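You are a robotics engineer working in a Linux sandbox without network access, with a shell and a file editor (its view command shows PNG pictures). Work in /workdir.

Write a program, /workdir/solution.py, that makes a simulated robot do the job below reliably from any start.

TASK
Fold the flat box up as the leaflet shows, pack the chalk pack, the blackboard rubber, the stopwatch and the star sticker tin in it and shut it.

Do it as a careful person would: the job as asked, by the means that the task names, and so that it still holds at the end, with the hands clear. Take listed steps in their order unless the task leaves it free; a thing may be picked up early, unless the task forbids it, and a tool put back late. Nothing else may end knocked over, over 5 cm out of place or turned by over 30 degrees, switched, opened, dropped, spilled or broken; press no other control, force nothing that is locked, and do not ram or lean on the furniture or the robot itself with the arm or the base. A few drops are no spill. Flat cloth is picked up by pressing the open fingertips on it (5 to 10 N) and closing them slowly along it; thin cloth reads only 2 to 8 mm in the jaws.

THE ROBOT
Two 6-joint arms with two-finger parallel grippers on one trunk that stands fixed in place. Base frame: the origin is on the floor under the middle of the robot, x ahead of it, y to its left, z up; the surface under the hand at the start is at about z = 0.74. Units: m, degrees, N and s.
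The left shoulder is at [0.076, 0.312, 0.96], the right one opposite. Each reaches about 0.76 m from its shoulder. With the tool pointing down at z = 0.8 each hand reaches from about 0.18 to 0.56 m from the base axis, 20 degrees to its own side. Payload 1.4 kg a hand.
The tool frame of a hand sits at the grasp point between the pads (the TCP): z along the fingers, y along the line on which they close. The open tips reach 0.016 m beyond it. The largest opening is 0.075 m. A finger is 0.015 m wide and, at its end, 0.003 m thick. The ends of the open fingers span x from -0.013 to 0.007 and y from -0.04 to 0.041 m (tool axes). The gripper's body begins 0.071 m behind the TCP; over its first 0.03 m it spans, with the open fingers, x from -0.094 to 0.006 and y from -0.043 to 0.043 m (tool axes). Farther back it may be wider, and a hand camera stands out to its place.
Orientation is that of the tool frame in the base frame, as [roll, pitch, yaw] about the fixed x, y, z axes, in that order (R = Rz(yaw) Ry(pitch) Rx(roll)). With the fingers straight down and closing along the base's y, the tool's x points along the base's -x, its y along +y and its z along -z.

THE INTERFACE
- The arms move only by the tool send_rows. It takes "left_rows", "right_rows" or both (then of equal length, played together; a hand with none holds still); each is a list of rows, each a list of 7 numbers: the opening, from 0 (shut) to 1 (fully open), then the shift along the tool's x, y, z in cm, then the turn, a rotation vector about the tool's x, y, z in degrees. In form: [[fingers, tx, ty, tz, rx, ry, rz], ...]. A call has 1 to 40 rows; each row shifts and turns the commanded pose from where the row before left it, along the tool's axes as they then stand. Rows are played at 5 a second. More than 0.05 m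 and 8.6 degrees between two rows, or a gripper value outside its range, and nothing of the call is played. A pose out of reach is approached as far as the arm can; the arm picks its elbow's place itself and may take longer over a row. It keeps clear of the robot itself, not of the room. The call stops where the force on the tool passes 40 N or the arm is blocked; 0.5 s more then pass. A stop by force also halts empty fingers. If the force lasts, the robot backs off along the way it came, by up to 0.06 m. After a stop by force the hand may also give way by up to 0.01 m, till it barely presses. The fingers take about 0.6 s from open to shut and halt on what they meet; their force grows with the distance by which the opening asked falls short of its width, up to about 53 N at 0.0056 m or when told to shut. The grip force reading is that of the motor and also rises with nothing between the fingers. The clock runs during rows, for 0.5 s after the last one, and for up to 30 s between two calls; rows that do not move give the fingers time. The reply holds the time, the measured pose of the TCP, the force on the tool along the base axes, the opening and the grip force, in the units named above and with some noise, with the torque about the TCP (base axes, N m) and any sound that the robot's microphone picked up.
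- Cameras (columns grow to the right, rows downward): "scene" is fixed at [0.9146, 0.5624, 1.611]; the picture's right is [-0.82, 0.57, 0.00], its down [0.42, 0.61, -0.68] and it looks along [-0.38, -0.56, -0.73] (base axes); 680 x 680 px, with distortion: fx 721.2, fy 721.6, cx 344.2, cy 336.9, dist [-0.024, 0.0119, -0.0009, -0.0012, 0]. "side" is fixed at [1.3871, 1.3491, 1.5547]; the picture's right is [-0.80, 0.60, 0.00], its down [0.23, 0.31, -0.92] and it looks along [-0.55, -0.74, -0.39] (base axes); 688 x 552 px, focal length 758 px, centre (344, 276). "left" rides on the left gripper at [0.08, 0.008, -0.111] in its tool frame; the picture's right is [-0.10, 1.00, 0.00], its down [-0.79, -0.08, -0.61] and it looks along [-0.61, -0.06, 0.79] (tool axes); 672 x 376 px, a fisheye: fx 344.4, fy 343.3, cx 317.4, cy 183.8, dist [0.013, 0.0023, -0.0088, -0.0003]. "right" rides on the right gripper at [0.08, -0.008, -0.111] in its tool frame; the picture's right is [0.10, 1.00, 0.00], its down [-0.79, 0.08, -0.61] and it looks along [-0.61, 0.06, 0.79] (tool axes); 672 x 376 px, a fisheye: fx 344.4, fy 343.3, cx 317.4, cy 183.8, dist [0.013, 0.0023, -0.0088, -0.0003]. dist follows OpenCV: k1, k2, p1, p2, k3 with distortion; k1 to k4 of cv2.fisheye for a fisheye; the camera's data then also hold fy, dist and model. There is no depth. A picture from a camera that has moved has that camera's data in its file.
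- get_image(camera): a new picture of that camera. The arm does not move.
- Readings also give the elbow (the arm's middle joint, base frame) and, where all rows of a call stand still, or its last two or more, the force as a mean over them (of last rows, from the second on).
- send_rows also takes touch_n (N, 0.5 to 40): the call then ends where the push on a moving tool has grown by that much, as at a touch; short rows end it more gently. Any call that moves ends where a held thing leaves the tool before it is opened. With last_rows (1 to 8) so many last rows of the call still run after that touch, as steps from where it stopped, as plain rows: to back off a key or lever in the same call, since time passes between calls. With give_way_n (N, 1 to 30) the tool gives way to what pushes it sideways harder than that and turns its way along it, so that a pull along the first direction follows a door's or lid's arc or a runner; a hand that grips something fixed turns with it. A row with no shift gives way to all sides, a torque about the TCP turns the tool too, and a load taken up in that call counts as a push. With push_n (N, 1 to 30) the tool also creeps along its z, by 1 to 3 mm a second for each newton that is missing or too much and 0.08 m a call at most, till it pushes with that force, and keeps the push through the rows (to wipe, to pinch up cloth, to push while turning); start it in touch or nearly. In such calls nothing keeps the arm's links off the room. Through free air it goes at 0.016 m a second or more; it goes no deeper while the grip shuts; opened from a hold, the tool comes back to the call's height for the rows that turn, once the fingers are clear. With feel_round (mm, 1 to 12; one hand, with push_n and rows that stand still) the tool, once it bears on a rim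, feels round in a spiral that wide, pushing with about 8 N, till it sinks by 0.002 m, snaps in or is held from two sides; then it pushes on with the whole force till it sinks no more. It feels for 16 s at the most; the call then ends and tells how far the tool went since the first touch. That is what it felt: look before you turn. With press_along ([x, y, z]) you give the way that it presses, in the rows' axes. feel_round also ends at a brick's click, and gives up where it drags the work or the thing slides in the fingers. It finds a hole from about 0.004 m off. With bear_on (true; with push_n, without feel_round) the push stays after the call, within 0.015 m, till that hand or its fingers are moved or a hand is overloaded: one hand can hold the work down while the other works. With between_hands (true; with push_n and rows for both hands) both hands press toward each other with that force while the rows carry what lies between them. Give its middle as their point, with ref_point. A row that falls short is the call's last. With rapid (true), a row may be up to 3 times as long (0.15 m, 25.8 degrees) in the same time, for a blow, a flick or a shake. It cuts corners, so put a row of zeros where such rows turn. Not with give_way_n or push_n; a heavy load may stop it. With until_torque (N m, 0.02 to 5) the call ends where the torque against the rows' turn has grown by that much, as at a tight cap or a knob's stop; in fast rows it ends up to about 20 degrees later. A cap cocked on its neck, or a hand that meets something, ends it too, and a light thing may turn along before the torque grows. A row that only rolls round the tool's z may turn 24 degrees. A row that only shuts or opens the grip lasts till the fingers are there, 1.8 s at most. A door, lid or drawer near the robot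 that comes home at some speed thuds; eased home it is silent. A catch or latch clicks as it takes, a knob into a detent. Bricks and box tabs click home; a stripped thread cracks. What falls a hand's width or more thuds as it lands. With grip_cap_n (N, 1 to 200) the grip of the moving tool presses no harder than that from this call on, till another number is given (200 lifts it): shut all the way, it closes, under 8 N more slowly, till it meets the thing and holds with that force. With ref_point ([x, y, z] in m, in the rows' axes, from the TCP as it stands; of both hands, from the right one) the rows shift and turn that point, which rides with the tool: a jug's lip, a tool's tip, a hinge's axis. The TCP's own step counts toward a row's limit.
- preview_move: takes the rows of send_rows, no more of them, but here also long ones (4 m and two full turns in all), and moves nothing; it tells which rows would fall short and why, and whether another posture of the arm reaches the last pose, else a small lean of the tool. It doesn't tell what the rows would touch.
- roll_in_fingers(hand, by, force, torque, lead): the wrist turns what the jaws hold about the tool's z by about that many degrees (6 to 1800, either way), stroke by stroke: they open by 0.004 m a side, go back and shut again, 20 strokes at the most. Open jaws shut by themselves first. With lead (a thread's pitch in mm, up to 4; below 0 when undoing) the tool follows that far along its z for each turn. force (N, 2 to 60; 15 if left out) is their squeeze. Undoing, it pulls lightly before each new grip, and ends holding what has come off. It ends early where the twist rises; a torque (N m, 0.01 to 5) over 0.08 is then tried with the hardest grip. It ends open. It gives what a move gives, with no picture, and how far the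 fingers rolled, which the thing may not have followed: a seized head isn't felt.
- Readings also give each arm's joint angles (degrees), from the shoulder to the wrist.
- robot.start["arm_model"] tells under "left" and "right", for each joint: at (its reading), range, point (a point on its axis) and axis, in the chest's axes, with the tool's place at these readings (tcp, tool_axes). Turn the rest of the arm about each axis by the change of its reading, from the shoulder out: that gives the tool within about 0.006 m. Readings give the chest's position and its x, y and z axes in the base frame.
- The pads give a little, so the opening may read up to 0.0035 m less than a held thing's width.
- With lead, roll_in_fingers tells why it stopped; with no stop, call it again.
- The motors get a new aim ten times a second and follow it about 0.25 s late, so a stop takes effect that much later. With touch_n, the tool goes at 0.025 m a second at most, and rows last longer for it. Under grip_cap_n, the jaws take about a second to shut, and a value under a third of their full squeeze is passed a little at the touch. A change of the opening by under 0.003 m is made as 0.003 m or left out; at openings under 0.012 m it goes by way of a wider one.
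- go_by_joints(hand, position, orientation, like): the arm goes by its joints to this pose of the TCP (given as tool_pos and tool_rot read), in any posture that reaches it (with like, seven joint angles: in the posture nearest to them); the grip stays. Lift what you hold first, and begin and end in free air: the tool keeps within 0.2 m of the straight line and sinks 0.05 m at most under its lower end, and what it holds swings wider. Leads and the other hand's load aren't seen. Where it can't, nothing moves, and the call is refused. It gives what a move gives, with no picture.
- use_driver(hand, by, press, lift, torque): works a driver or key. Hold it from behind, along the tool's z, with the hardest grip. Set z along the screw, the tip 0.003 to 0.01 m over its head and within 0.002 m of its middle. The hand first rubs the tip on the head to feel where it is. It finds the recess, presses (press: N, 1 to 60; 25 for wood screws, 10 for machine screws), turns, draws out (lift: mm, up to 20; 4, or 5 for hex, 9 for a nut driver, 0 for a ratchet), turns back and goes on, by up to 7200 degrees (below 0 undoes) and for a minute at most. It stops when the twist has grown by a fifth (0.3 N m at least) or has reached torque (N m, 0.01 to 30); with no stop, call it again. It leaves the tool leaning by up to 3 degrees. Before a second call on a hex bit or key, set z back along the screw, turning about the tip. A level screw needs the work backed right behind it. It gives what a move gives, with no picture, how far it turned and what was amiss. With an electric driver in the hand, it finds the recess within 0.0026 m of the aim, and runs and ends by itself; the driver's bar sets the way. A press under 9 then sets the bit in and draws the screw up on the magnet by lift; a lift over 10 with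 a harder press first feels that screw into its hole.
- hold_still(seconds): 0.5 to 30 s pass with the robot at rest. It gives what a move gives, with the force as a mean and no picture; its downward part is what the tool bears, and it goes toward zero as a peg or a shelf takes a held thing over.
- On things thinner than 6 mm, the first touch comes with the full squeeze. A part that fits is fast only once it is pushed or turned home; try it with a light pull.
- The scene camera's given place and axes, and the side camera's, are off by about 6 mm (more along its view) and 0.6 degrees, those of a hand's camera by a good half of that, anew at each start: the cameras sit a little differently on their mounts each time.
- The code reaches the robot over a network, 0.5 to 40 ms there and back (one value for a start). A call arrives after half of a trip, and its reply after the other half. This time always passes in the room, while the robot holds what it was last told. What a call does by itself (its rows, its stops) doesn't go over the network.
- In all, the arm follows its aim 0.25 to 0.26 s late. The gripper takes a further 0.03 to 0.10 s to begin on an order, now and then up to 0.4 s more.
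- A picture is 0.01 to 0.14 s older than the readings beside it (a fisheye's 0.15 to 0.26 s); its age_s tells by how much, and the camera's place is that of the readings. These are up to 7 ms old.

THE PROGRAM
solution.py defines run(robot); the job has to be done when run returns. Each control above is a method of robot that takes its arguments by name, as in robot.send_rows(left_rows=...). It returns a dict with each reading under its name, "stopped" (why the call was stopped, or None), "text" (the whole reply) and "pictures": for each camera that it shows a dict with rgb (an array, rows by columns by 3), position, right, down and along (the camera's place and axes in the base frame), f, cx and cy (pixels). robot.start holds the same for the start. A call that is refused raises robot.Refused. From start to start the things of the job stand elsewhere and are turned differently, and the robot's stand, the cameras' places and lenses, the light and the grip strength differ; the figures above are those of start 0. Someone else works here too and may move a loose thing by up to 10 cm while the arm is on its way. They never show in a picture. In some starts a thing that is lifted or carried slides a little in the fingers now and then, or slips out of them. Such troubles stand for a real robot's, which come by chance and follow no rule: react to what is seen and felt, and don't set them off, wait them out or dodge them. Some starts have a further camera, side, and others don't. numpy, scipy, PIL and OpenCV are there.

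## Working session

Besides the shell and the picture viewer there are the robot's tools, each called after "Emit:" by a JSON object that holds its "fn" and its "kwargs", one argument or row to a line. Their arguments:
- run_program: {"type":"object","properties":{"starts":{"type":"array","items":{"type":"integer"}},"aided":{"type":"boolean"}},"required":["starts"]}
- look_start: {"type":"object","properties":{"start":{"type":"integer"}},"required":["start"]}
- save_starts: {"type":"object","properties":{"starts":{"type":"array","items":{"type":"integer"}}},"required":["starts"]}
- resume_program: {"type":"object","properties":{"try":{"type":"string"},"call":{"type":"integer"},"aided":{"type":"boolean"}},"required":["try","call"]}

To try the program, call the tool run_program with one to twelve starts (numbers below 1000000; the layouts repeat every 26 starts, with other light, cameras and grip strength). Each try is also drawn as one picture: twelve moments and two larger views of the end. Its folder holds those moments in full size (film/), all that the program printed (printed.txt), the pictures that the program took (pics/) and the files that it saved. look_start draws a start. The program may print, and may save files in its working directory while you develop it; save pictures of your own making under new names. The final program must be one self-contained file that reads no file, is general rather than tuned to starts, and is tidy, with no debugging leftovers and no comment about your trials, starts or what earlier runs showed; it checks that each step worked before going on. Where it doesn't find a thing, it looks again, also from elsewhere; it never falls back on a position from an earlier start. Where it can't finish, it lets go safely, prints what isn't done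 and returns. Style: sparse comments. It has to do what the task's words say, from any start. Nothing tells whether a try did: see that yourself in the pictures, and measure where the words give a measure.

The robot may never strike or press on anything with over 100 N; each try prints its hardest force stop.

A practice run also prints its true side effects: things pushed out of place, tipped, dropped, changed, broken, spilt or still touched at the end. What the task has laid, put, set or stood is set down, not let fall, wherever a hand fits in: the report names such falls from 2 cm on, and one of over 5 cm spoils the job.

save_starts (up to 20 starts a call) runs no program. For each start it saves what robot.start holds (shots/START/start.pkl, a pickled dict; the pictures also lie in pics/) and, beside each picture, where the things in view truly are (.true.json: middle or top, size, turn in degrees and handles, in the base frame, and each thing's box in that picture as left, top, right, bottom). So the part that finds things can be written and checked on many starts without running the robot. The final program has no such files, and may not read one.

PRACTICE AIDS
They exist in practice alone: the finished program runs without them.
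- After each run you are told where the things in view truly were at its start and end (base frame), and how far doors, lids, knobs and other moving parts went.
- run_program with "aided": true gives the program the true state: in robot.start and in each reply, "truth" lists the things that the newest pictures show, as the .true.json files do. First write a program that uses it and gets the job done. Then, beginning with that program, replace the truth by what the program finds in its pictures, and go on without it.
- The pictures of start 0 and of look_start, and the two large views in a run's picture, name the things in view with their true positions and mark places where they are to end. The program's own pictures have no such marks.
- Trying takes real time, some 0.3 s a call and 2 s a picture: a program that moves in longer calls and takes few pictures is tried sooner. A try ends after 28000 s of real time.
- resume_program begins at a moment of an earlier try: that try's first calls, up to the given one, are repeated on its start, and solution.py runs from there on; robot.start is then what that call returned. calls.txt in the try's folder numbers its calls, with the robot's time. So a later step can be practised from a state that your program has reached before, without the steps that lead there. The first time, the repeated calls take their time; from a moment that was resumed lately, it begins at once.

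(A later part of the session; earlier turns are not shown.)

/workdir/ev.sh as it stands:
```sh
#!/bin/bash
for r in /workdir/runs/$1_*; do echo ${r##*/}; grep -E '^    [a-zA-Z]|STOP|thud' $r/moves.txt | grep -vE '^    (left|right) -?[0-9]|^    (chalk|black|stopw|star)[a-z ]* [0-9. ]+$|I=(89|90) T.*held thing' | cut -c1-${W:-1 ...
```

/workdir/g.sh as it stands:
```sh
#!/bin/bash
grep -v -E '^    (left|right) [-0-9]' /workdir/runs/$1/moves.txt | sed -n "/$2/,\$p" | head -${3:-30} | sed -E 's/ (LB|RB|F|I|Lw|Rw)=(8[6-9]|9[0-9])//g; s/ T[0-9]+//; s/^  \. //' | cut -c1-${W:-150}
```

```bash
cd /workdir; mkdir -p bak/102 && cp core.py plan.py sight.py job.py fold.py lid.py pack.py main.py bak/102/; ./ev.sh 102 | cut -c1-170; for r in runs/102_*; do echo -n "$(basename $r): "; grep -E "^    high" $r/moves.txt | tr -d '\n'; grep -E "look|^[a-z]" $r/moves.txt | sed -n '/folding up the back/,/packing/p' | grep -o -E "B=[0-9]+/[0-9]+\?? lid=-?[0-9]+/-?[0-9]+" | sed -E 's/B=[0-9]+\///; s/ lid=-?[0-9]+\//,/' | tr '\n' ' ' | sed 's/^/  | /'; echo; done; W=160 ./g.sh 102_start109 'folding up the back wall' 62 | sed -E 's/ (Ls|Rs|LF|RF)=[0-9]+//g' | cut -c1-140
```

```text
102_start100
    tray 26 39 68 24
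    high 4
    high 5
    high 5
    high 5
    tray 63 -33 -58 -23
102_start101
    tray 15 -94 -14 10
    high 5
    high 6
    high 5
    high 2
    tray 67 89 18 -10
102_start104
  . #526 d(-7,8)-0 RB=85 F=89 I=87 T71 |l (-41,-84,3)e(-1,5,-3) F(1,-5,1) w17 |r (67,26,4) F(-2,0,4) w0 STOP 4 (left hand): the held thing left the tool; 
    tray 20 -76 -51 5
    high 4
    high 4
    tray 54 -37 -3 8
    high 3
    high 0
    tray 64 97 38 -17
102_start109
    tray 19 -58 180 -12
    high 1
    high 4
    high 3
    high 3
    tray 62 51 -164 13
102_start53
    tray 26 -58 209 -33
    high 6
    high 6
    high 7
    high 6
    tray 37 55 -201 34
102_start93
    tray 21 -47 128 20
    high 3
    high 7
    high 6
    high 6
    tray 68 48 -128 -21
102_start96
  . #620 d(3,-2)-0 F=90 I=77 T97 |l (-39,-88,5) F(-1,2,0) w32 |r (35,1,2) F(0,1,2) w0 STOP 6 (left hand): the force on the tool passed i
    high 1
    high 0
    high 2
    high 1
102_start99
    the box has moved
  . #515 d(-3,10)-1 F=90 I=68 T98 |l (-39,-94,35)e(1,-5,29) F(2,-3,1) w20 |r (34,-3,4) F(0,1,3) w0 STOP 3 (left hand): the held thing left the tool; 
    tray 20 -80 3 2
    high 6
    high 7
    high 8
    high 7
    tray 66 76 6 -2
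102_start100:     high 4    high 5    high 5    high 5  | 41,7 41?,7 41?,7 34,7 
102_start101:     high 5    high 6    high 5    high 2  | 42,7 41?,7 41?,8 38,7 
102_start104:     high 4    high 4    high 3    high 0  | 41,5 41?,5 41?,5 35,5 
102_start109:     high 1    high 4    high 3    high 3  | 11?,-0 90?,-0 41?,9 43,9 42?,9 42?,9 38,7 
102_start53:     high 6    high 6    high 7    high 6  | 1?,7 42,6 42?,7 42?,7 37,8 
102_start93:     high 3    high 7    high 6    high 6  | 14?,6 41?,4 41?,6 41?,6 34,6 
102_start96:     high 1    high 0    high 2    high 1  | 15?,5 40?,5 35,5 37,5 52?,3 
102_start99:     high 6    high 7    high 8    high 7  | 2?,7 42,6 42?,7 42?,7 38,5 
folding up the back wall at (417,-116,225)
#650 d(-5,11)-0 |r (141,188,106) F(-1,6,-2) w75
#652 d(-5,11)-0 |l (-77,-84,92) F(0,-6,0) w36
#656 d(-5,11)-0 |l (-76,-84,28) F(0,1,1) w36
#658 d(-5,9)-0 |l (-76,-84,27) F(-1,0,3) w9
#660 d(-5,9)-0 |l (-76,-84,27) F(0,1,2) w9 |r (154,199,20) F(-1,0,2) w75
#662 d(-5,3)-0 tilt7 |l (-77,-92,53)e(-2,-5,-1) F(0,4,-2) w9
#664 d(-7,4)+0 tilt7 |l (-77,-92,54)e(-2,-5,0) F(0,7,0) w9 |r (112,200,19) F(3,-7,2) w75
#666 d(-6,13)+1 tilt2 B=11 lid=8 |l (-76,-83,24) F(1,-5,12) w9
#668 d(-2,8)-2 |l (-76,-84,24) F(0,-5,11) w9 |r (117,69,96) F(-1,-1,2) w75
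#669 d(-2,7)-2 |l (-75,-84,24) F(-2,-4,12) w9
#671 d(-6,11)-0 lid=-0 |l (-76,-84,24) F(-1,-4,12) w9 |r (162,173,105) F(-1,-1,-3) w75
#673 d(-5,11)-0 lid=-0 |l (-77,-81,80) F(0,5,-2) w30
  look v3 s0.80 (418,-117,-135) #678 t1000 d(-5,9)-0 B=41/11? lid=-1/-0
#680 d(-5,9)-0 |l (52,-85,85) F(1,2,0) w36
#682 d(-5,9)-0 |r (144,142,148) F(0,3,-3) w75
#686 d(-5,9)-0 |l (74,-84,28) F(-1,-1,3) w36
#688 d(-6,8)-0 |l (74,-85,26) F(-1,-3,2) w9
#690 d(-6,8)+0 |l (74,-85,26) F(0,-2,2) w9 |r (153,165,69) F(0,0,2) w75
#692 d(-5,4)+0 tilt6 |l (73,-92,54)e(-2,-5,-1) F(-2,7,-2) w9
#694 d(-8,2)+2 tilt6 |l (73,-91,54)e(-2,-5,-1) F(0,6,-1) w9 |r (115,168,68) F(4,-5,2) w75
#696 d(-7,6)+1 B=46 lid=0 |l (74,-88,23)e(-1,-5,-1) F(-1,-7,12) w9
#698 d(-6,6)+0 B=90 |l (73,-88,23)e(-2,-5,-1) F(0,-4,12) w9 |r (116,72,99) F(-1,-1,0) w75
#699 d(-6,6)+0 B=90 |l (74,-89,23)e(-1,-6,-1) F(-1,-5,12) w9
#701 d(-6,6)-0 lid=-0 |l (74,-89,23)e(-1,-6,-1) F(-1,-4,12) w9 |r (162,172,105) F(0,-1,-2) w75
#703 d(-6,6)-0 lid=-0 |l (57,-84,80) F(1,0,-2) w30
  look v3 s0.84 (417,-116,-135) #708 t1041 d(-6,8)-0 B=42/90? lid=-1/-0
#710 d(-6,8)-0 |l (53,-86,87) F(0,4,-1) w36
#712 d(-6,8)-0 |r (146,159,170) F(0,-1,-3) w75
#716 d(-6,8)-0 |l (74,-85,29)e(-1,-2,5) F(-1,-2,3) w36
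#718 d(-5,8)+1 |l (74,-86,27) F(-1,-4,2) w9
#720 d(-5,8)+1 |l (74,-86,27) F(0,-3,1) w9 |r (152,184,92) F(0,-1,2) w75
#722 d(-6,2)+1 tilt6 |l (73,-93,52)e(-2,-7,-2) F(0,8,-3) w9
#724 d(-6,0)+0 tilt6 |l (73,-94,51)e(-2,-8,-3) F(0,5,-1) w9 |r (111,184,92) F(3,-6,1) w75
#726 d(-6,9)+1 lid=0 |l (74,-86,23) F(-1,-3,12) w9
#728 d(-6,9)+1 lid=23 |l (74,-86,23) F(0,-4,12) w9 |r (116,53,124) F(-2,-1,1) w75
#729 d(-5,8)+1 lid=23 |l (74,-87,23) F(-1,-3,12) w9
#731 d(-5,8)+1 |l (74,-87,23) F(0,-3,13) w9 |r (162,192,128) F(0,0,-2) w75
#733 d(-5,8)+1 |l (58,-83,79) F(0,6,-2) w30
  look v3 s0.87 (417,-116,-134) #738 t1077 d(-5,8)+0 B=44/41? lid=8/9
folding in the right wing at (417,-116,226)
#740 d(-5,8)+0 |l (-25,-84,89) F(0,5,-2) w36
#742 d(-5,8)+0 |r (166,186,118) F(-1,-4,1) w50
#746 d(-5,8)+0 |l (-26,-84,28) F(1,3,1) w36
#748 d(-6,9)+0 |l (-27,-86,25) F(0,-3,8) w9
#750 d(-6,9)+0 |l (-27,-86,25) F(1,-6,6) w9 |r (118,175,106) F(1,6,-4) w50
#752 d(-6,9)+0 |l (-27,-86,25) F(1,-5,8) w9 |r (118,176,106) F(1,3,0) w2
#754 d(-5,8)-1 Rw=118 |l (-27,-86,25) F(2,-4,6) w9 |r (89,163,116) F(9,-4,-1) w2
#755 d(-5,8)-1 Rw=118 |l (-27,-86,25) F(0,-3,8) w9 |r (89,163,116) F(5,-1,0) w2
#757 d(-5,8)-1 |l (-27,-86,25) F(1,-3,6) w9 |r (107,162,116) F(-3,2,0) w2
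#759 d(-5,8)-1 |l (-27,-86,25) F(1,-2,8) w9 |r (116,145,146) F(-1,3,-1) w40
#761 d(-5,8)-1 |l (-28,-83,82) F(0,-2,-2) w30
#768 d(-4,9)-0 |l (-240,-311,207) F(-1,3,2) w30
#770 d(-4,9)-0 |r (152,72,203) F(0,1,-3) w40
#773 d(-4,9)-0 |r (97,96,188) F(5,-3,-3) w75
  look v4 s0.85 (417,-114,-135) #775 t1139 d(-4,9)-0 B=44/43 lid=8/9 Rw=70/70
folding in the tuck at (417,-114,225)
#777 d(-4,9)-0 |l (-51,-83,92) F(-1,-10,0) w36
#779 d(-4,9)-0 |r (281,158,204) F(-3,5,2) w75
#783 d(-4,9)-0 |l (-50,-84,27) F(0,1,1) w36
#785 d(-5,8)+0 |l (-50,-85,26) F(0,-1,1) w9
#787 d(-5,7)+0 |l (-48,-84,24) F(0,5,7) w9
```

```bash
cd /workdir; for r in runs/102_start99 runs/102_start101; do sed -n '/^shutting/,$p' $r/moves.txt | grep -i -c "click"; done; W=150 ./g.sh 102_start101 'shutting the lid' 40 | sed -E 's/ (Ls|Rs|LF|RF)=[0-9]+//g' | tail -22
```

```text
0
0
#1017 d(7,-9)-6 lid=57 tk=104 Rw=110 |l (-94,-33,82) F(-1,10,0) w0 |r (65,-7,101) F(6,1,9) w48
#1019 d(2,-7)-6 lid=68 tk=104 Rw=110 |l (-99,-31,74) F(-4,3,-1) w0 |r (59,-7,91) F(9,2,11) w49
#1021 d(2,-7)-6 B=90 lid=70 tk=104 |l (-162,-29,93) F(0,0,-3) w0 |r (70,-14,81) F(2,-4,2) w53
#1023 d(2,-7)-6 lid=76 tk=104 |r (70,-16,73) F(-2,1,4) w53
#1025 d(2,-7)-6 lid=86 tk=103 |r (74,-18,57) F(-2,4,4) w53
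#1027 d(3,-6)-6 tk=103 |r (79,-19,47)e(11,1,-13) F(0,0,8) w53
#1029 d(3,-6)-6 tk=103 |r (80,-19,46)e(12,0,-3) F(2,0,24) w53
#1030 d(2,-7)-6 tk=103 |r (79,-20,46)e(11,0,-3) F(3,0,27) w53
#1032 d(2,-7)-6 |r (71,-19,115) F(1,1,-2) w53
  look v3 s0.49 (344,-88,-117) #1037 t1490 d(2,3)-1 B=91/90 lid=92/92 tk=99/103?/88/88
The box is folded, packed and shut.
#1039 d(2,3)-1 |r (85,-3,156) F(-1,1,-2) w64
#1041 d(2,3)-1 |r (112,6,169) F(-1,0,-2) w75
#1043 d(2,3)-1 |l (-170,-36,135) F(1,-5,-2) w13
#1045 d(2,3)-1 |l (-170,-36,153) F(-1,3,0) w75
#1047 d(2,3)-1 tk=103 |l (-329,-149,202) F(-1,4,2) w75
#1049 d(2,3)-1 tk=103 |r (157,101,204) F(-2,2,0) w75
    tray 67 89 18 -10
#1052 d(2,3)-1 |l (-240,-76,58) F(0,-7,1) w26
#1057 d(2,3)-1 |l (-241,-80,23) F(0,1,2) w26
#1059 d(2,3)-1 |l (-241,-80,2) F(0,0,2) w26
#1061 d(2,3)-1 |l (-241,-81,2) F(-1,0,6) w26
```

```bash
cd /workdir && ls && wc -l core.py plan.py sight.py job.py fold.py lid.py pack.py main.py && cat mk.sh && cat core.py job.py main.py
```

```text
a1.py
a2.py
a3.py
bak
cal0.py
cal1.py
cal14.pkl
cal14b.pkl
cal2.py
core.py
dbg1.py
dev.py
dev2.py
devbot.py
e1.py
e10.py
e11.py
e12.py
e13.py
e2.py
e3.py
e4.py
e5.py
e6.py
e7.py
e8.py
e9.py
ed.py
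ev.sh
f.sh
fit0.py
fit1.py
fit14.pkl
fitcol.py
fitcol2.py
fitcol3.py
fold.py
g.sh
inbox.py
it.py
it2.py
it3.py
it4.py
it5.py
it6.py
it7.py
it8.py
it9.py
job.py
kin0.py
lay.py
lg.py
lg2.py
lg3.py
lg4.py
lg5.py
lg6.py
lib0.py
lib1.py
lid.py
main.py
mk.sh
mock.py
mock2.py
mos.py
old_core.py
old_plan.py
p1.py
pack.py
pics
places.py
plan.py
runs
sc.py
sc2.py
sc3.py
scan1.py
scan2.py
scan3.py
scan4.py
scan5.py
scan6.py
sheet.py
shots
show.py
sight.py
solution.py
st1.py
start0
steps.py
t1.py
t2.py
t3.py
t4.py
t5.py
t5.sh
t6.py
t7.py
t8.py
t9.py
tl.py
tr.py
v
vt.py
x1.py
x2.py
x3.py
x4.py
x5.py
x6.py
   317 core.py
   238 plan.py
   517 sight.py
   274 job.py
   534 fold.py
   256 lid.py
   352 pack.py
    23 main.py
  2511 total
#!/bin/bash
cd /workdir; cat core.py plan.py sight.py job.py fold.py lid.py pack.py main.py dev2.py $1.py > solution.py
import copy
import heapq
import re
from collections import Counter
from contextlib import suppress
from itertools import islice, product

import numpy as np
import cv2
from scipy import ndimage
from scipy.optimize import least_squares
from scipy.spatial.transform import Rotation

X, Y, Z = np.eye(3)
MM = 0.001


def turn(axis, degrees):
    return spin(np.asarray(axis, float) * np.radians(degrees))


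def spin(v):
    return cv2.Rodrigues(np.asarray(v, float))[0]


def unspin(R):
    return Rotation.from_matrix(R).as_rotvec()


def unit(v):
    return v / np.linalg.norm(v, axis=-1, keepdims=True)


def heading(degrees):
    return np.array([np.cos(np.radians(degrees)), np.sin(np.radians(degrees)), 0])


def wrap(degrees, period=360):
    return (degrees + period / 2) % period - period / 2


def attitude(camera, lean=0, toward=0):
    """Fingers down, camera side at one azimuth, then the wrist leaning toward another."""
    upright = np.column_stack([heading(camera), heading(camera - 90), -Z])
    return turn(heading(toward + 90), lean) @ upright


# ---------------------------------------------------------------- arm model

LOW = np.radians([-148, -88, 2, -88, 2, -118])
HIGH = np.radians([173, 118, 175, 88, 178, 118])
UPPER, FORE, CRANK = 0.264, np.hypot(0.245, 0.06), np.arctan2(0.06, 0.245)
STRAIGHTEST = np.radians(31)  # a straighter elbow makes the arm unsteady and its force reading wild
WRIST = np.array([0.044, 0, 0.1663])
STIFFNESS = np.array([80, 80, 80, 20, 12, 12.0])
BACKLASH = np.radians([0.2, 0.7, 0.5, 0.3, 0.35, 0.35])
TIP = np.array([0, 0, 0.0145])
SPAN = 0.075


def forward(side, q):
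    """TCP, tool axes, and a point on and the axis of each joint; side is 1 for the left arm."""
    q = np.moveaxis(q, -1, 0)[..., None]
    out = X * np.cos(q[0]) - side * Y * np.sin(q[0])
    across = Y * np.cos(q[0]) + side * X * np.sin(q[0])

    def link(pitch):
        return out * np.cos(pitch) - Z * np.sin(pitch)

    base = 0 * out + [0.06, 0.3 * side, 0.96]
    shoulder = base + 0.02 * out
    elbow = shoulder + UPPER * link(q[1] - np.pi / 2)
    knuckle = elbow + FORE * link(q[1] + q[2] - np.pi / 2 - CRANK)
    pitch = q[1] + q[2] + q[3] - np.pi / 2
    ahead, under = link(pitch), link(pitch + np.pi / 2)
    wrist = knuckle + 0.074 * ahead
    z = ahead * np.sin(q[4]) - side * across * np.cos(q[4])
    y = across * np.sin(q[4]) + side * ahead * np.cos(q[4])
    c, s = np.cos(q[5]), -side * np.sin(q[5])
    R = np.stack([c * under + s * y, c * y - s * under, z], -1)
    points = np.stack([base, shoulder, elbow, knuckle, wrist, wrist], -2)
    axes = np.stack([0 * out - side * Z, across, across, across, -side * under, -side * z], -2)
    return wrist + R @ WRIST, R, points, axes


def inverse(side, p, R):
    """Joint angles and the margin in degrees to the nearest limit, for any stack of poses."""
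    d = p - R @ WRIST - [0.06, 0.3 * side, 0.96]
    azimuth = np.arctan2(d[..., 1], d[..., 0])
    out = np.stack([np.cos(azimuth), np.sin(azimuth), 0 * azimuth], -1)
    across = np.stack([-out[..., 1], out[..., 0], 0 * azimuth], -1)
    x, z = R[..., 0], R[..., 2]
    pitch = np.arctan2(-z[..., 2], (z * out).sum(-1))
    r = np.hypot(d[..., 0], d[..., 1]) - 0.02 - 0.074 * np.cos(pitch)
    h = d[..., 2] + 0.074 * np.sin(pitch)
    cosine = (r * r + h * h - UPPER ** 2 - FORE ** 2) / (2 * UPPER * FORE)
    bend = np.arccos(np.clip(cosine, -1, 1))
    lift = np.arctan2(r, h) - np.arctan2(FORE * np.sin(bend), UPPER + FORE * np.cos(bend))
    under = -out * np.sin(pitch)[..., None] - Z * np.cos(pitch)[..., None]
    roll = np.arctan2((np.cross(z, under) * x).sum(-1), (under * x).sum(-1))
    q = np.stack([-side * azimuth, lift, bend + CRANK, pitch + np.pi / 2 - lift - bend - CRANK,
                  np.arccos(np.clip(-side * (z * across).sum(-1), -1, 1)), -side * roll], -1)
    margin = np.degrees(np.minimum(q - LOW, HIGH - q).min(-1))
    stretch = np.where(cosine < 1, np.degrees(bend) - 20, -20 - 200 * (cosine - 1))
    return q, np.minimum(margin, stretch)


def push_torques(side, q, point, force):
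    _, _, points, axes = forward(side, q)
    return (np.cross(point[..., None, :] - points, force[..., None, :]) * axes).sum(-1)


def weight_torques(side, q):
    p, R, points, axes = forward(side, q)
    centres = np.concatenate([(points[..., 1:5, :] + points[..., 2:, :]) / 2, (p + R @ [-0.04, 0, -0.09])[..., None, :]], -2)
    levers = (np.cross(centres[..., None, :, :] - points[..., None, :], -Z) * axes[..., None, :]).sum(-1)
    return np.triu(levers, -1) @ (9.81 * np.array([1.3, 1.0, 0.45, 0.4, 0.8]))


class GiveUp(Exception):
    pass


    """A step was cut short, or things were not as it took them to be."""


class Short(Again):
    """The robot would not go all the way."""


class Aim:
    """Where the tool's point `at` is to be, with the opening and the force to push with."""

    def __init__(self, p, R, width=0.0, force=(0, 0, 0), at=TIP):
        self.p, self.R, self.width = np.array(p, float), R, width
        self.force, self.at = np.array(force, float), np.array(at, float)

    @property
    def tcp(self):
        return self.p - self.R @ self.at

    def but(self, by=(0, 0, 0), **changes):
        fields = dict(vars(self), **changes)
        return Aim(**dict(fields, p=fields['p'] + np.asarray(by)))

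    def toward(self, goal, step, degrees):
        start = self.tcp + self.R @ goal.at
        w = unspin(self.R.T @ goal.R)
        n = int(np.ceil(max(np.linalg.norm(goal.p - start) / step, np.degrees(np.linalg.norm(w)) / degrees,
                            np.linalg.norm(goal.force - self.force) / 6, 0.5)))
        return [Aim(start + (goal.p - start) * t, self.R @ spin(w * t), self.width + (goal.width - self.width) * t,
                    self.force + (goal.force - self.force) * t, goal.at) for t in np.arange(1, n + 1) / n]


def camera_pose(picture):
    return np.array(picture['position']), np.column_stack([picture[k] for k in ('right', 'down', 'along')])


class Arm:
    def __init__(self, bot, name):
        self.bot, self.name = bot, name
        self.side = 1 if name == 'left' else -1
        self.busy, self.load = False, np.zeros((0, 3))  # the load's outline in the tool's axes
        self.wall = -0.49  # how far to the right the arm may go; more once the table is seen to go on there
        self.errors = np.zeros(18)  # joint offsets, the camera's shift and turn, the joints' sag per N m
        self.adopt(self.width)
        picture = bot.reply.get('pictures', {}).get(name)
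        if picture:
            (p, R), (position, axes) = self.read_pose(), camera_pose(picture)
            self.mount = R.T @ (position - p), R.T @ axes

    def read(self, key):
        return np.array(self.bot.reply[f'{self.name}_{key}'])

    @property
    def width(self):
        return float(self.read('grip_width'))

    def read_pose(self):
        return self.read('tool_pos'), Rotation.from_euler('xyz', self.read('tool_rot'), degrees=True).as_matrix()

    def joints(self):
        return inverse(self.side, *self.read_pose())[0]

    def offsets(self, q):
        return self.errors[:6] + self.errors[12:] * weight_torques(self.side, q)

    def pose(self):
        q = self.joints()
        return forward(self.side, q + self.offsets(q))[:2]

    def joints_of(self, camera):
        R = camera[1] @ self.mount[1].T
        return inverse(self.side, camera[0] - R @ self.mount[0], R)[0]

    def mounted(self, errors):
        return self.mount[0] + errors[6:9], spin(errors[9:12]) @ self.mount[1]

    def camera(self, q, errors):
        p, R = forward(self.side, q + errors[:6] + errors[12:] * weight_torques(self.side, q))[:2]
        position, axes = self.mounted(errors)
        return p + R @ position, R @ axes

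    def tip(self, at=TIP):
        p, R = self.pose()
        return p + R @ at

    def adopt(self, width):
        """Take the measured pose as the commanded one, as the robot does after a stop."""
        self.q, self.slack, self.bias = self.joints(), np.zeros(6), np.zeros(6)
        self.command = self.read_pose()
        self.aim = Aim(self.tip(), self.pose()[1], width)

    def motor_joints(self, q):
        return q - self.offsets(q - self.errors[:6])

    def command_for(self, aim):
        true = inverse(self.side, aim.tcp, aim.R)[0]
        q = self.motor_joints(true)
        self.slack = np.clip(self.slack + (q - self.q) / np.radians(0.25), -1, 1)
        self.q, self.aim = q, aim
        torques = push_torques(self.side, true, aim.p, aim.force)
        q = q + self.slack * BACKLASH + self.bias + torques / STIFFNESS
        q += max(STRAIGHTEST - q[2], 0) * np.array([0, -0.49, 1, -0.51, 0, 0])
        return forward(self.side, q + np.clip(np.clip(q, LOW + 0.025, HIGH - 0.025) - q, -0.2, 0.2))[:2]

    def trace(self, aims, step, degrees):
        path = [self.aim]
        for aim in aims:
            path += path[-1].toward(aim, step, degrees)
        return path[1:]

    def move(self, *aims, **options):
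        self.bot.move({self: aims}, **options)

    def insist(self, most):
        """Lean against whatever holds the soft joints back, by up to `most` N."""
        cap = most * np.array([0.5, 0.5, 0.4, 0.25, 0.18, 0.06]) / STIFFNESS
        self.bias = np.clip(self.bias + 0.7 * (self.q - self.joints()), -cap, cap)

    def follow(self, *aims, stride=2, most=8, **options):
        for i in range(0, len(aims), stride):
            self.move(*aims[i:i + stride], **options)
            self.insist(most)

    def settle(self, within=0.005):
        """Nudge a free hand to its aim; friction stops it short."""
        for _ in range(2):
            if np.linalg.norm(self.tip(self.aim.at) - self.aim.p) > within and not self.aim.force.any():
                self.insist(5)
                self.move(self.aim)
        self.relax()

    def relax(self):
        self.bias = np.zeros(6)


class Bot:
    def __init__(self, robot):
        self.robot, self.reply, self.clicks = robot, robot.start, 0
        self.left, self.right = Arm(self, 'left'), Arm(self, 'right')

    def call(self, control, **arguments):
        reply = getattr(self.robot, control)(**arguments)
        self.clicks += ' '.join(re.findall('heard.*', reply['text'])).count('click')
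        if 'left_tool_pos' in reply:
            self.reply = reply
        return reply

    def wait(self, seconds):
        while seconds >= 0.5:
            self.call('hold_still', seconds=float(min(seconds, 30)))
            seconds -= 30

    def rows(self, paths):
        """Per row, each arm's numbers and the state that they leave it in."""
        rows = []
        for i in range(max(map(len, paths.values()))):
            goals = {arm: arm.command_for(path[min(i, len(path) - 1)]) for arm, path in paths.items()}
            steps = {arm: (p - arm.command[0], unspin(arm.command[1].T @ R)) for arm, (p, R) in goals.items()}
            n = int(np.ceil(max(max(np.linalg.norm(d) / 0.048, np.linalg.norm(w) / 0.145, 1) for d, w in steps.values())))
            for _ in range(n):
                rows.append({})
                for arm, (d, w) in steps.items():
                    p, R = arm.command
                    grip = float(np.clip(arm.aim.width / SPAN, 0, 1))
                    arm.command = p + d / n, R @ spin(w / n)
                    rows[-1][arm] = [grip, *(100 * R.T @ d / n).tolist(), *np.degrees(w / n).tolist()], dict(vars(arm))
        return rows

    def move(self, aims, step=0.02, degrees=6, persist=0, **options):
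        """Play the paths together, as far as they are in reach; `persist` times, go on after a stop."""
        def named(rows):
            return {f'{arm.name}_rows': [row[arm][0] for row in rows] for arm in aims}

        played = {arm: (None, dict(vars(arm))) for arm in aims}
        rows = self.rows({arm: arm.trace(path, step, degrees) for arm, path in aims.items()})
        for i in range(0, len(rows), 40):
            part = rows[i:i + 40]
            text = self.call('preview_move', **named(part))['text']
            short = [int(n) for n in re.findall(r'fall short\D*(\d+)', text)]
            part = part[:max(min(short) - 1, 0)] if short else part
            if part:
                played = part[-1]
                stopped = self.call('send_rows', **named(part), **options)['stopped']
                if stopped:
                    goals = {arm: [arm.aim] for arm in (self.left, self.right) if arm.busy or arm in aims}
                    for arm in self.left, self.right:
                        arm.adopt((played[arm][1]['aim'] if arm in aims else arm.aim).width)
                    if persist:
                        return self.move(goals, step, degrees, persist - 1, **options)
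                    raise Again(stopped)
            if short:
                for arm in aims:
                    vars(arm).update(played[arm][1])
                raise Short(text)


# ---------------------------------------------------------------- choosing moves

HOVER = 0.06 * Z


def natural(arm, p, lean=0, twist=0):
    """The camera and the lean toward the arm's own base."""
    inward = np.degrees(np.arctan2(0.3 * arm.side - p[1], 0.06 - p[0]))
    return attitude(inward + twist, lean, inward)


def lean_of(aim):
    return np.degrees(np.arccos(np.clip(-aim.R[2, 2], -1, 1)))


def margins(arm, paths, obstacles=(), other=None):
    """The least room along each of some equally long paths."""
    sweep = Sweep(arm, [aim for path in paths for aim in path])
    room = np.min([sweep.room] + [sweep.gap_from(thing) for thing in obstacles], 0)
    if other:
        room = np.minimum(room, sweep.gap_to(other))
    return room.reshape(len(paths), -1).min(1)


def about(aim, p, axis, degrees):
    Q = turn(axis, degrees)
    return aim.but(p=p + Q @ (aim.p - p), R=Q @ aim.R)


def carried(aim, old, new):
    Q = turn(Z, new.yaw - old.yaw)
    return aim.but(p=new.origin + Q @ (aim.p - old.origin), R=Q @ aim.R)


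def between(old, new, share):
    return old.at(old.origin + (new.origin - old.origin) * share, old.yaw + wrap(new.yaw - old.yaw) * share)


def slack(aim):
    return aim.but(force=np.zeros(3))


def backed(aim, distance, **changes):
    return slack(aim).but(-distance * aim.R[:, 2], **changes)


def widths(aim, *mm):
    return [aim.but(width=w * MM) for w in mm]


# ---------------------------------------------------------------- looking


class Station:
    """The robot with what it knows of the box, the table and the tray."""

    def __init__(self, robot):
        self.bot = Bot(robot)
        self.arms = self.left, self.right = self.bot.left, self.bot.right
        self.box = Box([0.4, -0.1, TABLE], -120)
        self.scene = View(robot.start['pictures']['scene'])
        self.lenses = {arm: View(robot.start['pictures'][arm.name]) for arm in self.arms}
        self.table = self.tray = self.kept_free = None
        self.outcomes, self.goes = [{}], Counter()
        self.chance = np.random.default_rng(0)

    def other(self, arm):
        return self.right if arm is self.left else self.left

    @property
    def around(self):
        return [thing for thing in (self.table, self.tray and Grown(self.tray, 0.012)) if thing]

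    def go(self, goals, *more):
        berth = 0
        for chance in (None, self.chance, self.chance, self.chance):
            try:
                if travel(self.bot, goals, [self.box, *self.around, *more], berth, chance):
                    return
            except Short as reason:
                self.note(reason)
                berth = 0.03
        raise Again('no free way for the arms')

    def note(self, *what):
        pass

    def scene_view(self):
        view = View(self.bot.call('get_image', camera='scene')['pictures']['scene'])
        view.pose = self.scene.pose
        return view

    def hand_view(self, arm):
        self.bot.wait(0.5)
        view = View(self.bot.call('get_image', camera=arm.name)['pictures'][arm.name])
        view.joints = arm.joints_of(view.pose)
        view.pose = arm.camera(view.joints, arm.errors)
        return view

    def in_sight(self, arm, aims, points):
        """How many of the points the hand's camera has in its picture, clear of the fingers, at each aim."""
        lens, counts = self.lenses[arm], []
        for aim in aims:
            pose = aim.tcp + aim.R @ arm.mount[0], aim.R @ arm.mount[1]
            u, v = (lens.project(points, pose) / lens.rgb.shape[1::-1]).T
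            near = np.linalg.norm(points - pose[0], axis=1) < 0.45
            counts.append((near & (np.abs(u - 0.5) < 0.47) & (v > 0.03) & (v < 0.7)).sum())
        return np.array(counts)

    def viewpoints(self, arm, points, height=0.08):
        """Poses from which the hand's camera shows a good part of the points, the best first."""
        aims = []
        for _ in range(700):
            p = np.r_[points.mean(0)[:2] + self.chance.uniform(-0.22, 0.22, 2), TABLE + height + self.chance.uniform(0, 0.11)]
            aims.append(Aim(p, attitude(*self.chance.uniform(0, [360, 35, 360])), 0 if len(arm.load) else SPAN))
        free = margins(arm, [[aim] for aim in aims], [Grown(thing, 0.015) for thing in [self.box, *self.around]]) > 0.022
        aims = [aim for aim, ok in zip(aims, free) if ok and aim.p[0] > 0.2]
        counts = self.in_sight(arm, aims, points)
        return [aims[i] for i in np.argsort(-counts) if counts[i] > 0.45 * counts.max()]

    def stand_aside(self, points, arms=None):
        """Park the arms where they hide least of the points from the scene camera."""
        eye, goals = self.scene.pose[0], {}
        for arm in arms or self.arms:
            places = parking(arm)[:3]
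            balls = Sweep(arm, places).balls
            shadows = eye + (balls - eye) * ((eye[2] - TABLE) / (eye[2] - balls[..., 2:]))
            hidden = (np.linalg.norm(shadows[:, :, None] - points, axis=-1).min(1) < 0.07).mean(1)
            there = np.array([np.linalg.norm(place.p - arm.aim.p) < 0.01 for place in places])
            goals[arm] = places[np.argmin(hidden + [0.04, 0, 0.06] - 0.07 * there)]
        self.go(goals)

    def chart(self, views):
        self.table = Table(views, self.box, self.tray)
        self.right.wall = min(self.right.wall, self.table.right_end - 0.035)

    def find_blank(self):
        """Look for the flat blank with the scene camera, and with the hands' if that fails."""
        views = [self.scene]
        for attempt in range(5):
            if attempt:
                arm = self.arms[attempt % 2]
                self.go({arm: parking(arm)[1 + attempt // 2].but(R=natural(arm, parking(arm)[1 + attempt // 2].p))})
                views.append(self.hand_view(arm))
            else:
                self.stand_aside(edge_points(self.box))
                views.append(self.scene_view())
            box = search(views[-1], Box([0.4, 0, TABLE], 0), 0.36, range(0, 360, 2))[1]
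            pose = views[-1].pose
            good, views[-1].pose = Fix(views[-1], box).good, pose
            if good:
                self.box, self.tray = box, TRAY.at((0.5, 0.1, TABLE), 0).found(views, 0.55)[0]
                self.chart(views)
                return views
        raise GiveUp('the flat box is nowhere to be seen')

    def tour(self, arm, count=9):
        """Picture the flat blank from postures that differ as much as they can."""
        aims = self.viewpoints(arm, edge_points(self.box))
        joints = np.array([inverse(arm.side, aim.tcp, aim.R)[0] for aim in aims]) * [2, 1.5, 1.5, 1, 1.3, 0.6]
        chosen = [0] if aims else []
        while len(chosen) < min(count, len(aims)):
            chosen.append(np.linalg.norm(joints[:, None] - joints[chosen], axis=-1).min(1).argmax())
        fixes = []
        while chosen:
            nearest = min(chosen, key=lambda i: np.abs(inverse(arm.side, aims[i].tcp, aims[i].R)[0] - arm.q).max())
            chosen.remove(nearest)
            with suppress(Again):
                self.go({arm: aims[nearest]})
                view = self.hand_view(arm)
                fixes.append((view.joints, Fix(view, self.box)))
        self.stand_aside(edge_points(self.box), [arm])
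        return fixes

    def survey(self):
        """Find the blank, and use it to learn where the hands and the cameras really are."""
        given = self.scene.pose
        for _ in range(3):
            self.scene.pose = given
            views = self.find_blank()
            fixes = {arm: self.tour(arm) for arm in self.arms}
            scene = self.scene_view()
            now = search(scene, self.box, 0.12, range(-20, 21, 2))[1]
            before = search(views[1], self.box, 0.04, range(-4, 5, 2))[1]
            if np.linalg.norm(now.origin - before.origin) > 0.007 or min(sum(f.good for _, f in own) for own in fixes.values()) < 5:
                continue
            self.box = calibrate(self.box, Fix(scene, now), fixes)
            for arm, own in fixes.items():
                arm.aim = Aim(arm.tip(), arm.pose()[1], SPAN)
                for q, fix in own:
                    fix.view.pose = arm.camera(q, arm.errors)
                    views.append(fix.view)
            Q = turn(Z, self.box.yaw - now.yaw)
            scene.pose = self.box.origin + Q @ (given[0] - now.origin), Q @ given[1]
            resect(scene, self.box, SCENE_DOUBT, (8, 5, 3, 3))
            views[0].pose = views[1].pose = scene.pose
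            self.scene, self.tray = scene, self.tray.found(views + [scene], 0.15)[0]
            self.chart(views + [scene])
            return
        raise GiveUp('the cameras could not be squared with the flat box')

    def box_view(self, arm=None):
        view = self.hand_view(arm) if arm else self.scene_view()
        balls = np.concatenate([arm_balls(own.side, own.joints(), np.array(own.width)) for own in self.arms])
        return view.hidden_by(balls, np.tile(RADII, 2) + 0.025)

    def glance(self):
        return [self.box_view()] + [self.box_view(arm) for arm in self.arms
                                    if self.in_sight(arm, [arm.aim], edge_points(self.box))[0] > 20]

    def expect(self, *outcomes):
        """In each outcome, the likeliest first, folds come to some angle give or take some degrees; its first fold matters most."""
        self.outcomes = outcomes
        self.box = self.box.folded({name: angle for name, (angle, _) in outcomes[0].items()})

    def fit(self, views, place):
        """The outcome that fits best: the share of its edges that were found, the box, and what is still vague."""
        fits = []
        for rank, folds in enumerate(self.outcomes):
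            doubts = {name: doubt for name, (_, doubt) in folds.items() if doubt}
            box, score, share, spread = track(views, place.folded({name: angle for name, (angle, _) in folds.items()}), doubts)
            vague = [name for i, name in enumerate(doubts) if spread[name] > (12 if i else max(3, doubts[name] / 8))]
            fits.append((score - 2 * rank, share, box, vague if spread['place'] < 2 else NAMES))
        best, share, box, vague = max(fits, key=lambda fit: fit[0])
        rivals = [rival for score, _, rival, _ in fits if score > best - 6]
        return share, box, vague + [name for name in NAMES if any(abs(rival.angles[name] - box.angles[name]) > 20 for rival in rivals)]

    def refind(self, view, radius):
        """Search one view for a box that isn't where it was; its lid may have been bent as well."""
        bent = {name: (self.box.angles[name], 12) for name in family('back') if self.box.angles[name]}
        self.outcomes = [folds | bent | folds for folds in self.outcomes]
        turns = min(round(300 * radius), 180)
        return self.fit([view], search(view, self.box, radius, range(-turns, turns, 2))[1])

    def look(self):
        """Find the box and its doubtful folds anew, from elsewhere if need be."""
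        views, closer = self.glance(), 0
        for attempt in range(9):
            share, box, vague = self.fit(views, self.box)
            if share < 0.6 and attempt:
                share, box, _ = self.refind(views[-1], 0.11 + 0.04 * attempt)
                views, vague, closer = views[-1:], NAMES, 0
            if share > 0.6:
                self.box = box
                if not vague or closer == 2:
                    self.outcomes = [{}]
                    return
            with suppress(Again):
                if attempt == 0 or share < 0.6 and attempt % 3 == 0:
                    self.stand_aside(edge_points(self.box))
                    views = views[1:] + [self.box_view()]
                else:
                    arm, closer = self.arms[attempt % 2], closer + 1
                    for aim in self.viewpoints(arm, edge_points(self.box, vague), 0.08 if share > 0.6 else 0.19)[:1]:
                        self.go({arm: aim})
                        views.append(self.box_view(arm))
        raise GiveUp('the box is out of sight')

    def approach(self, goals, *more):
        """Go to where a step begins, and make sure that the box has stayed where it was."""
        self.go(goals, *more)
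        self.confirm(goals, *more)

    def confirm(self, goals, *more):
        arm = max(goals, key=lambda arm: self.in_sight(arm, [arm.aim], edge_points(self.box))[0])
        edges = Edges(self.box_view(arm), self.box).match(4)
        if edges.found.sum() < 0.55 * edges.seen.sum() + 4:
            before = self.box
            self.look()
            if np.abs(before.local(self.box.point((0, 100, 0))) - [0, 100, 0]).max() > 3 or abs(before.yaw - self.box.yaw) > 1.5:
                raise Again('the box has moved')
            self.go(goals, *more)


# ---------------------------------------------------------------- the job


def do_job(job):
    stages = {'finding the flat box': job.prepare, 'folding its walls': job.walls, 'folding its lid': job.lid_flaps,
              'packing it': job.pack, 'shutting it': job.close}
    for i, stage in enumerate(stages.values()):
        try:
            stage()
        except (GiveUp, Again, job.bot.robot.Refused) as reason:
            print(f'Stuck at: {reason}. Not done: {", ".join(list(stages)[i:])}.')
            break
    else:
        print('The box is folded, packed and shut.')
    job.withdraw()
    if job.tray_home:
        print('Not done: putting the tray back.')


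def run(robot):
    do_job(Packer(robot))
```

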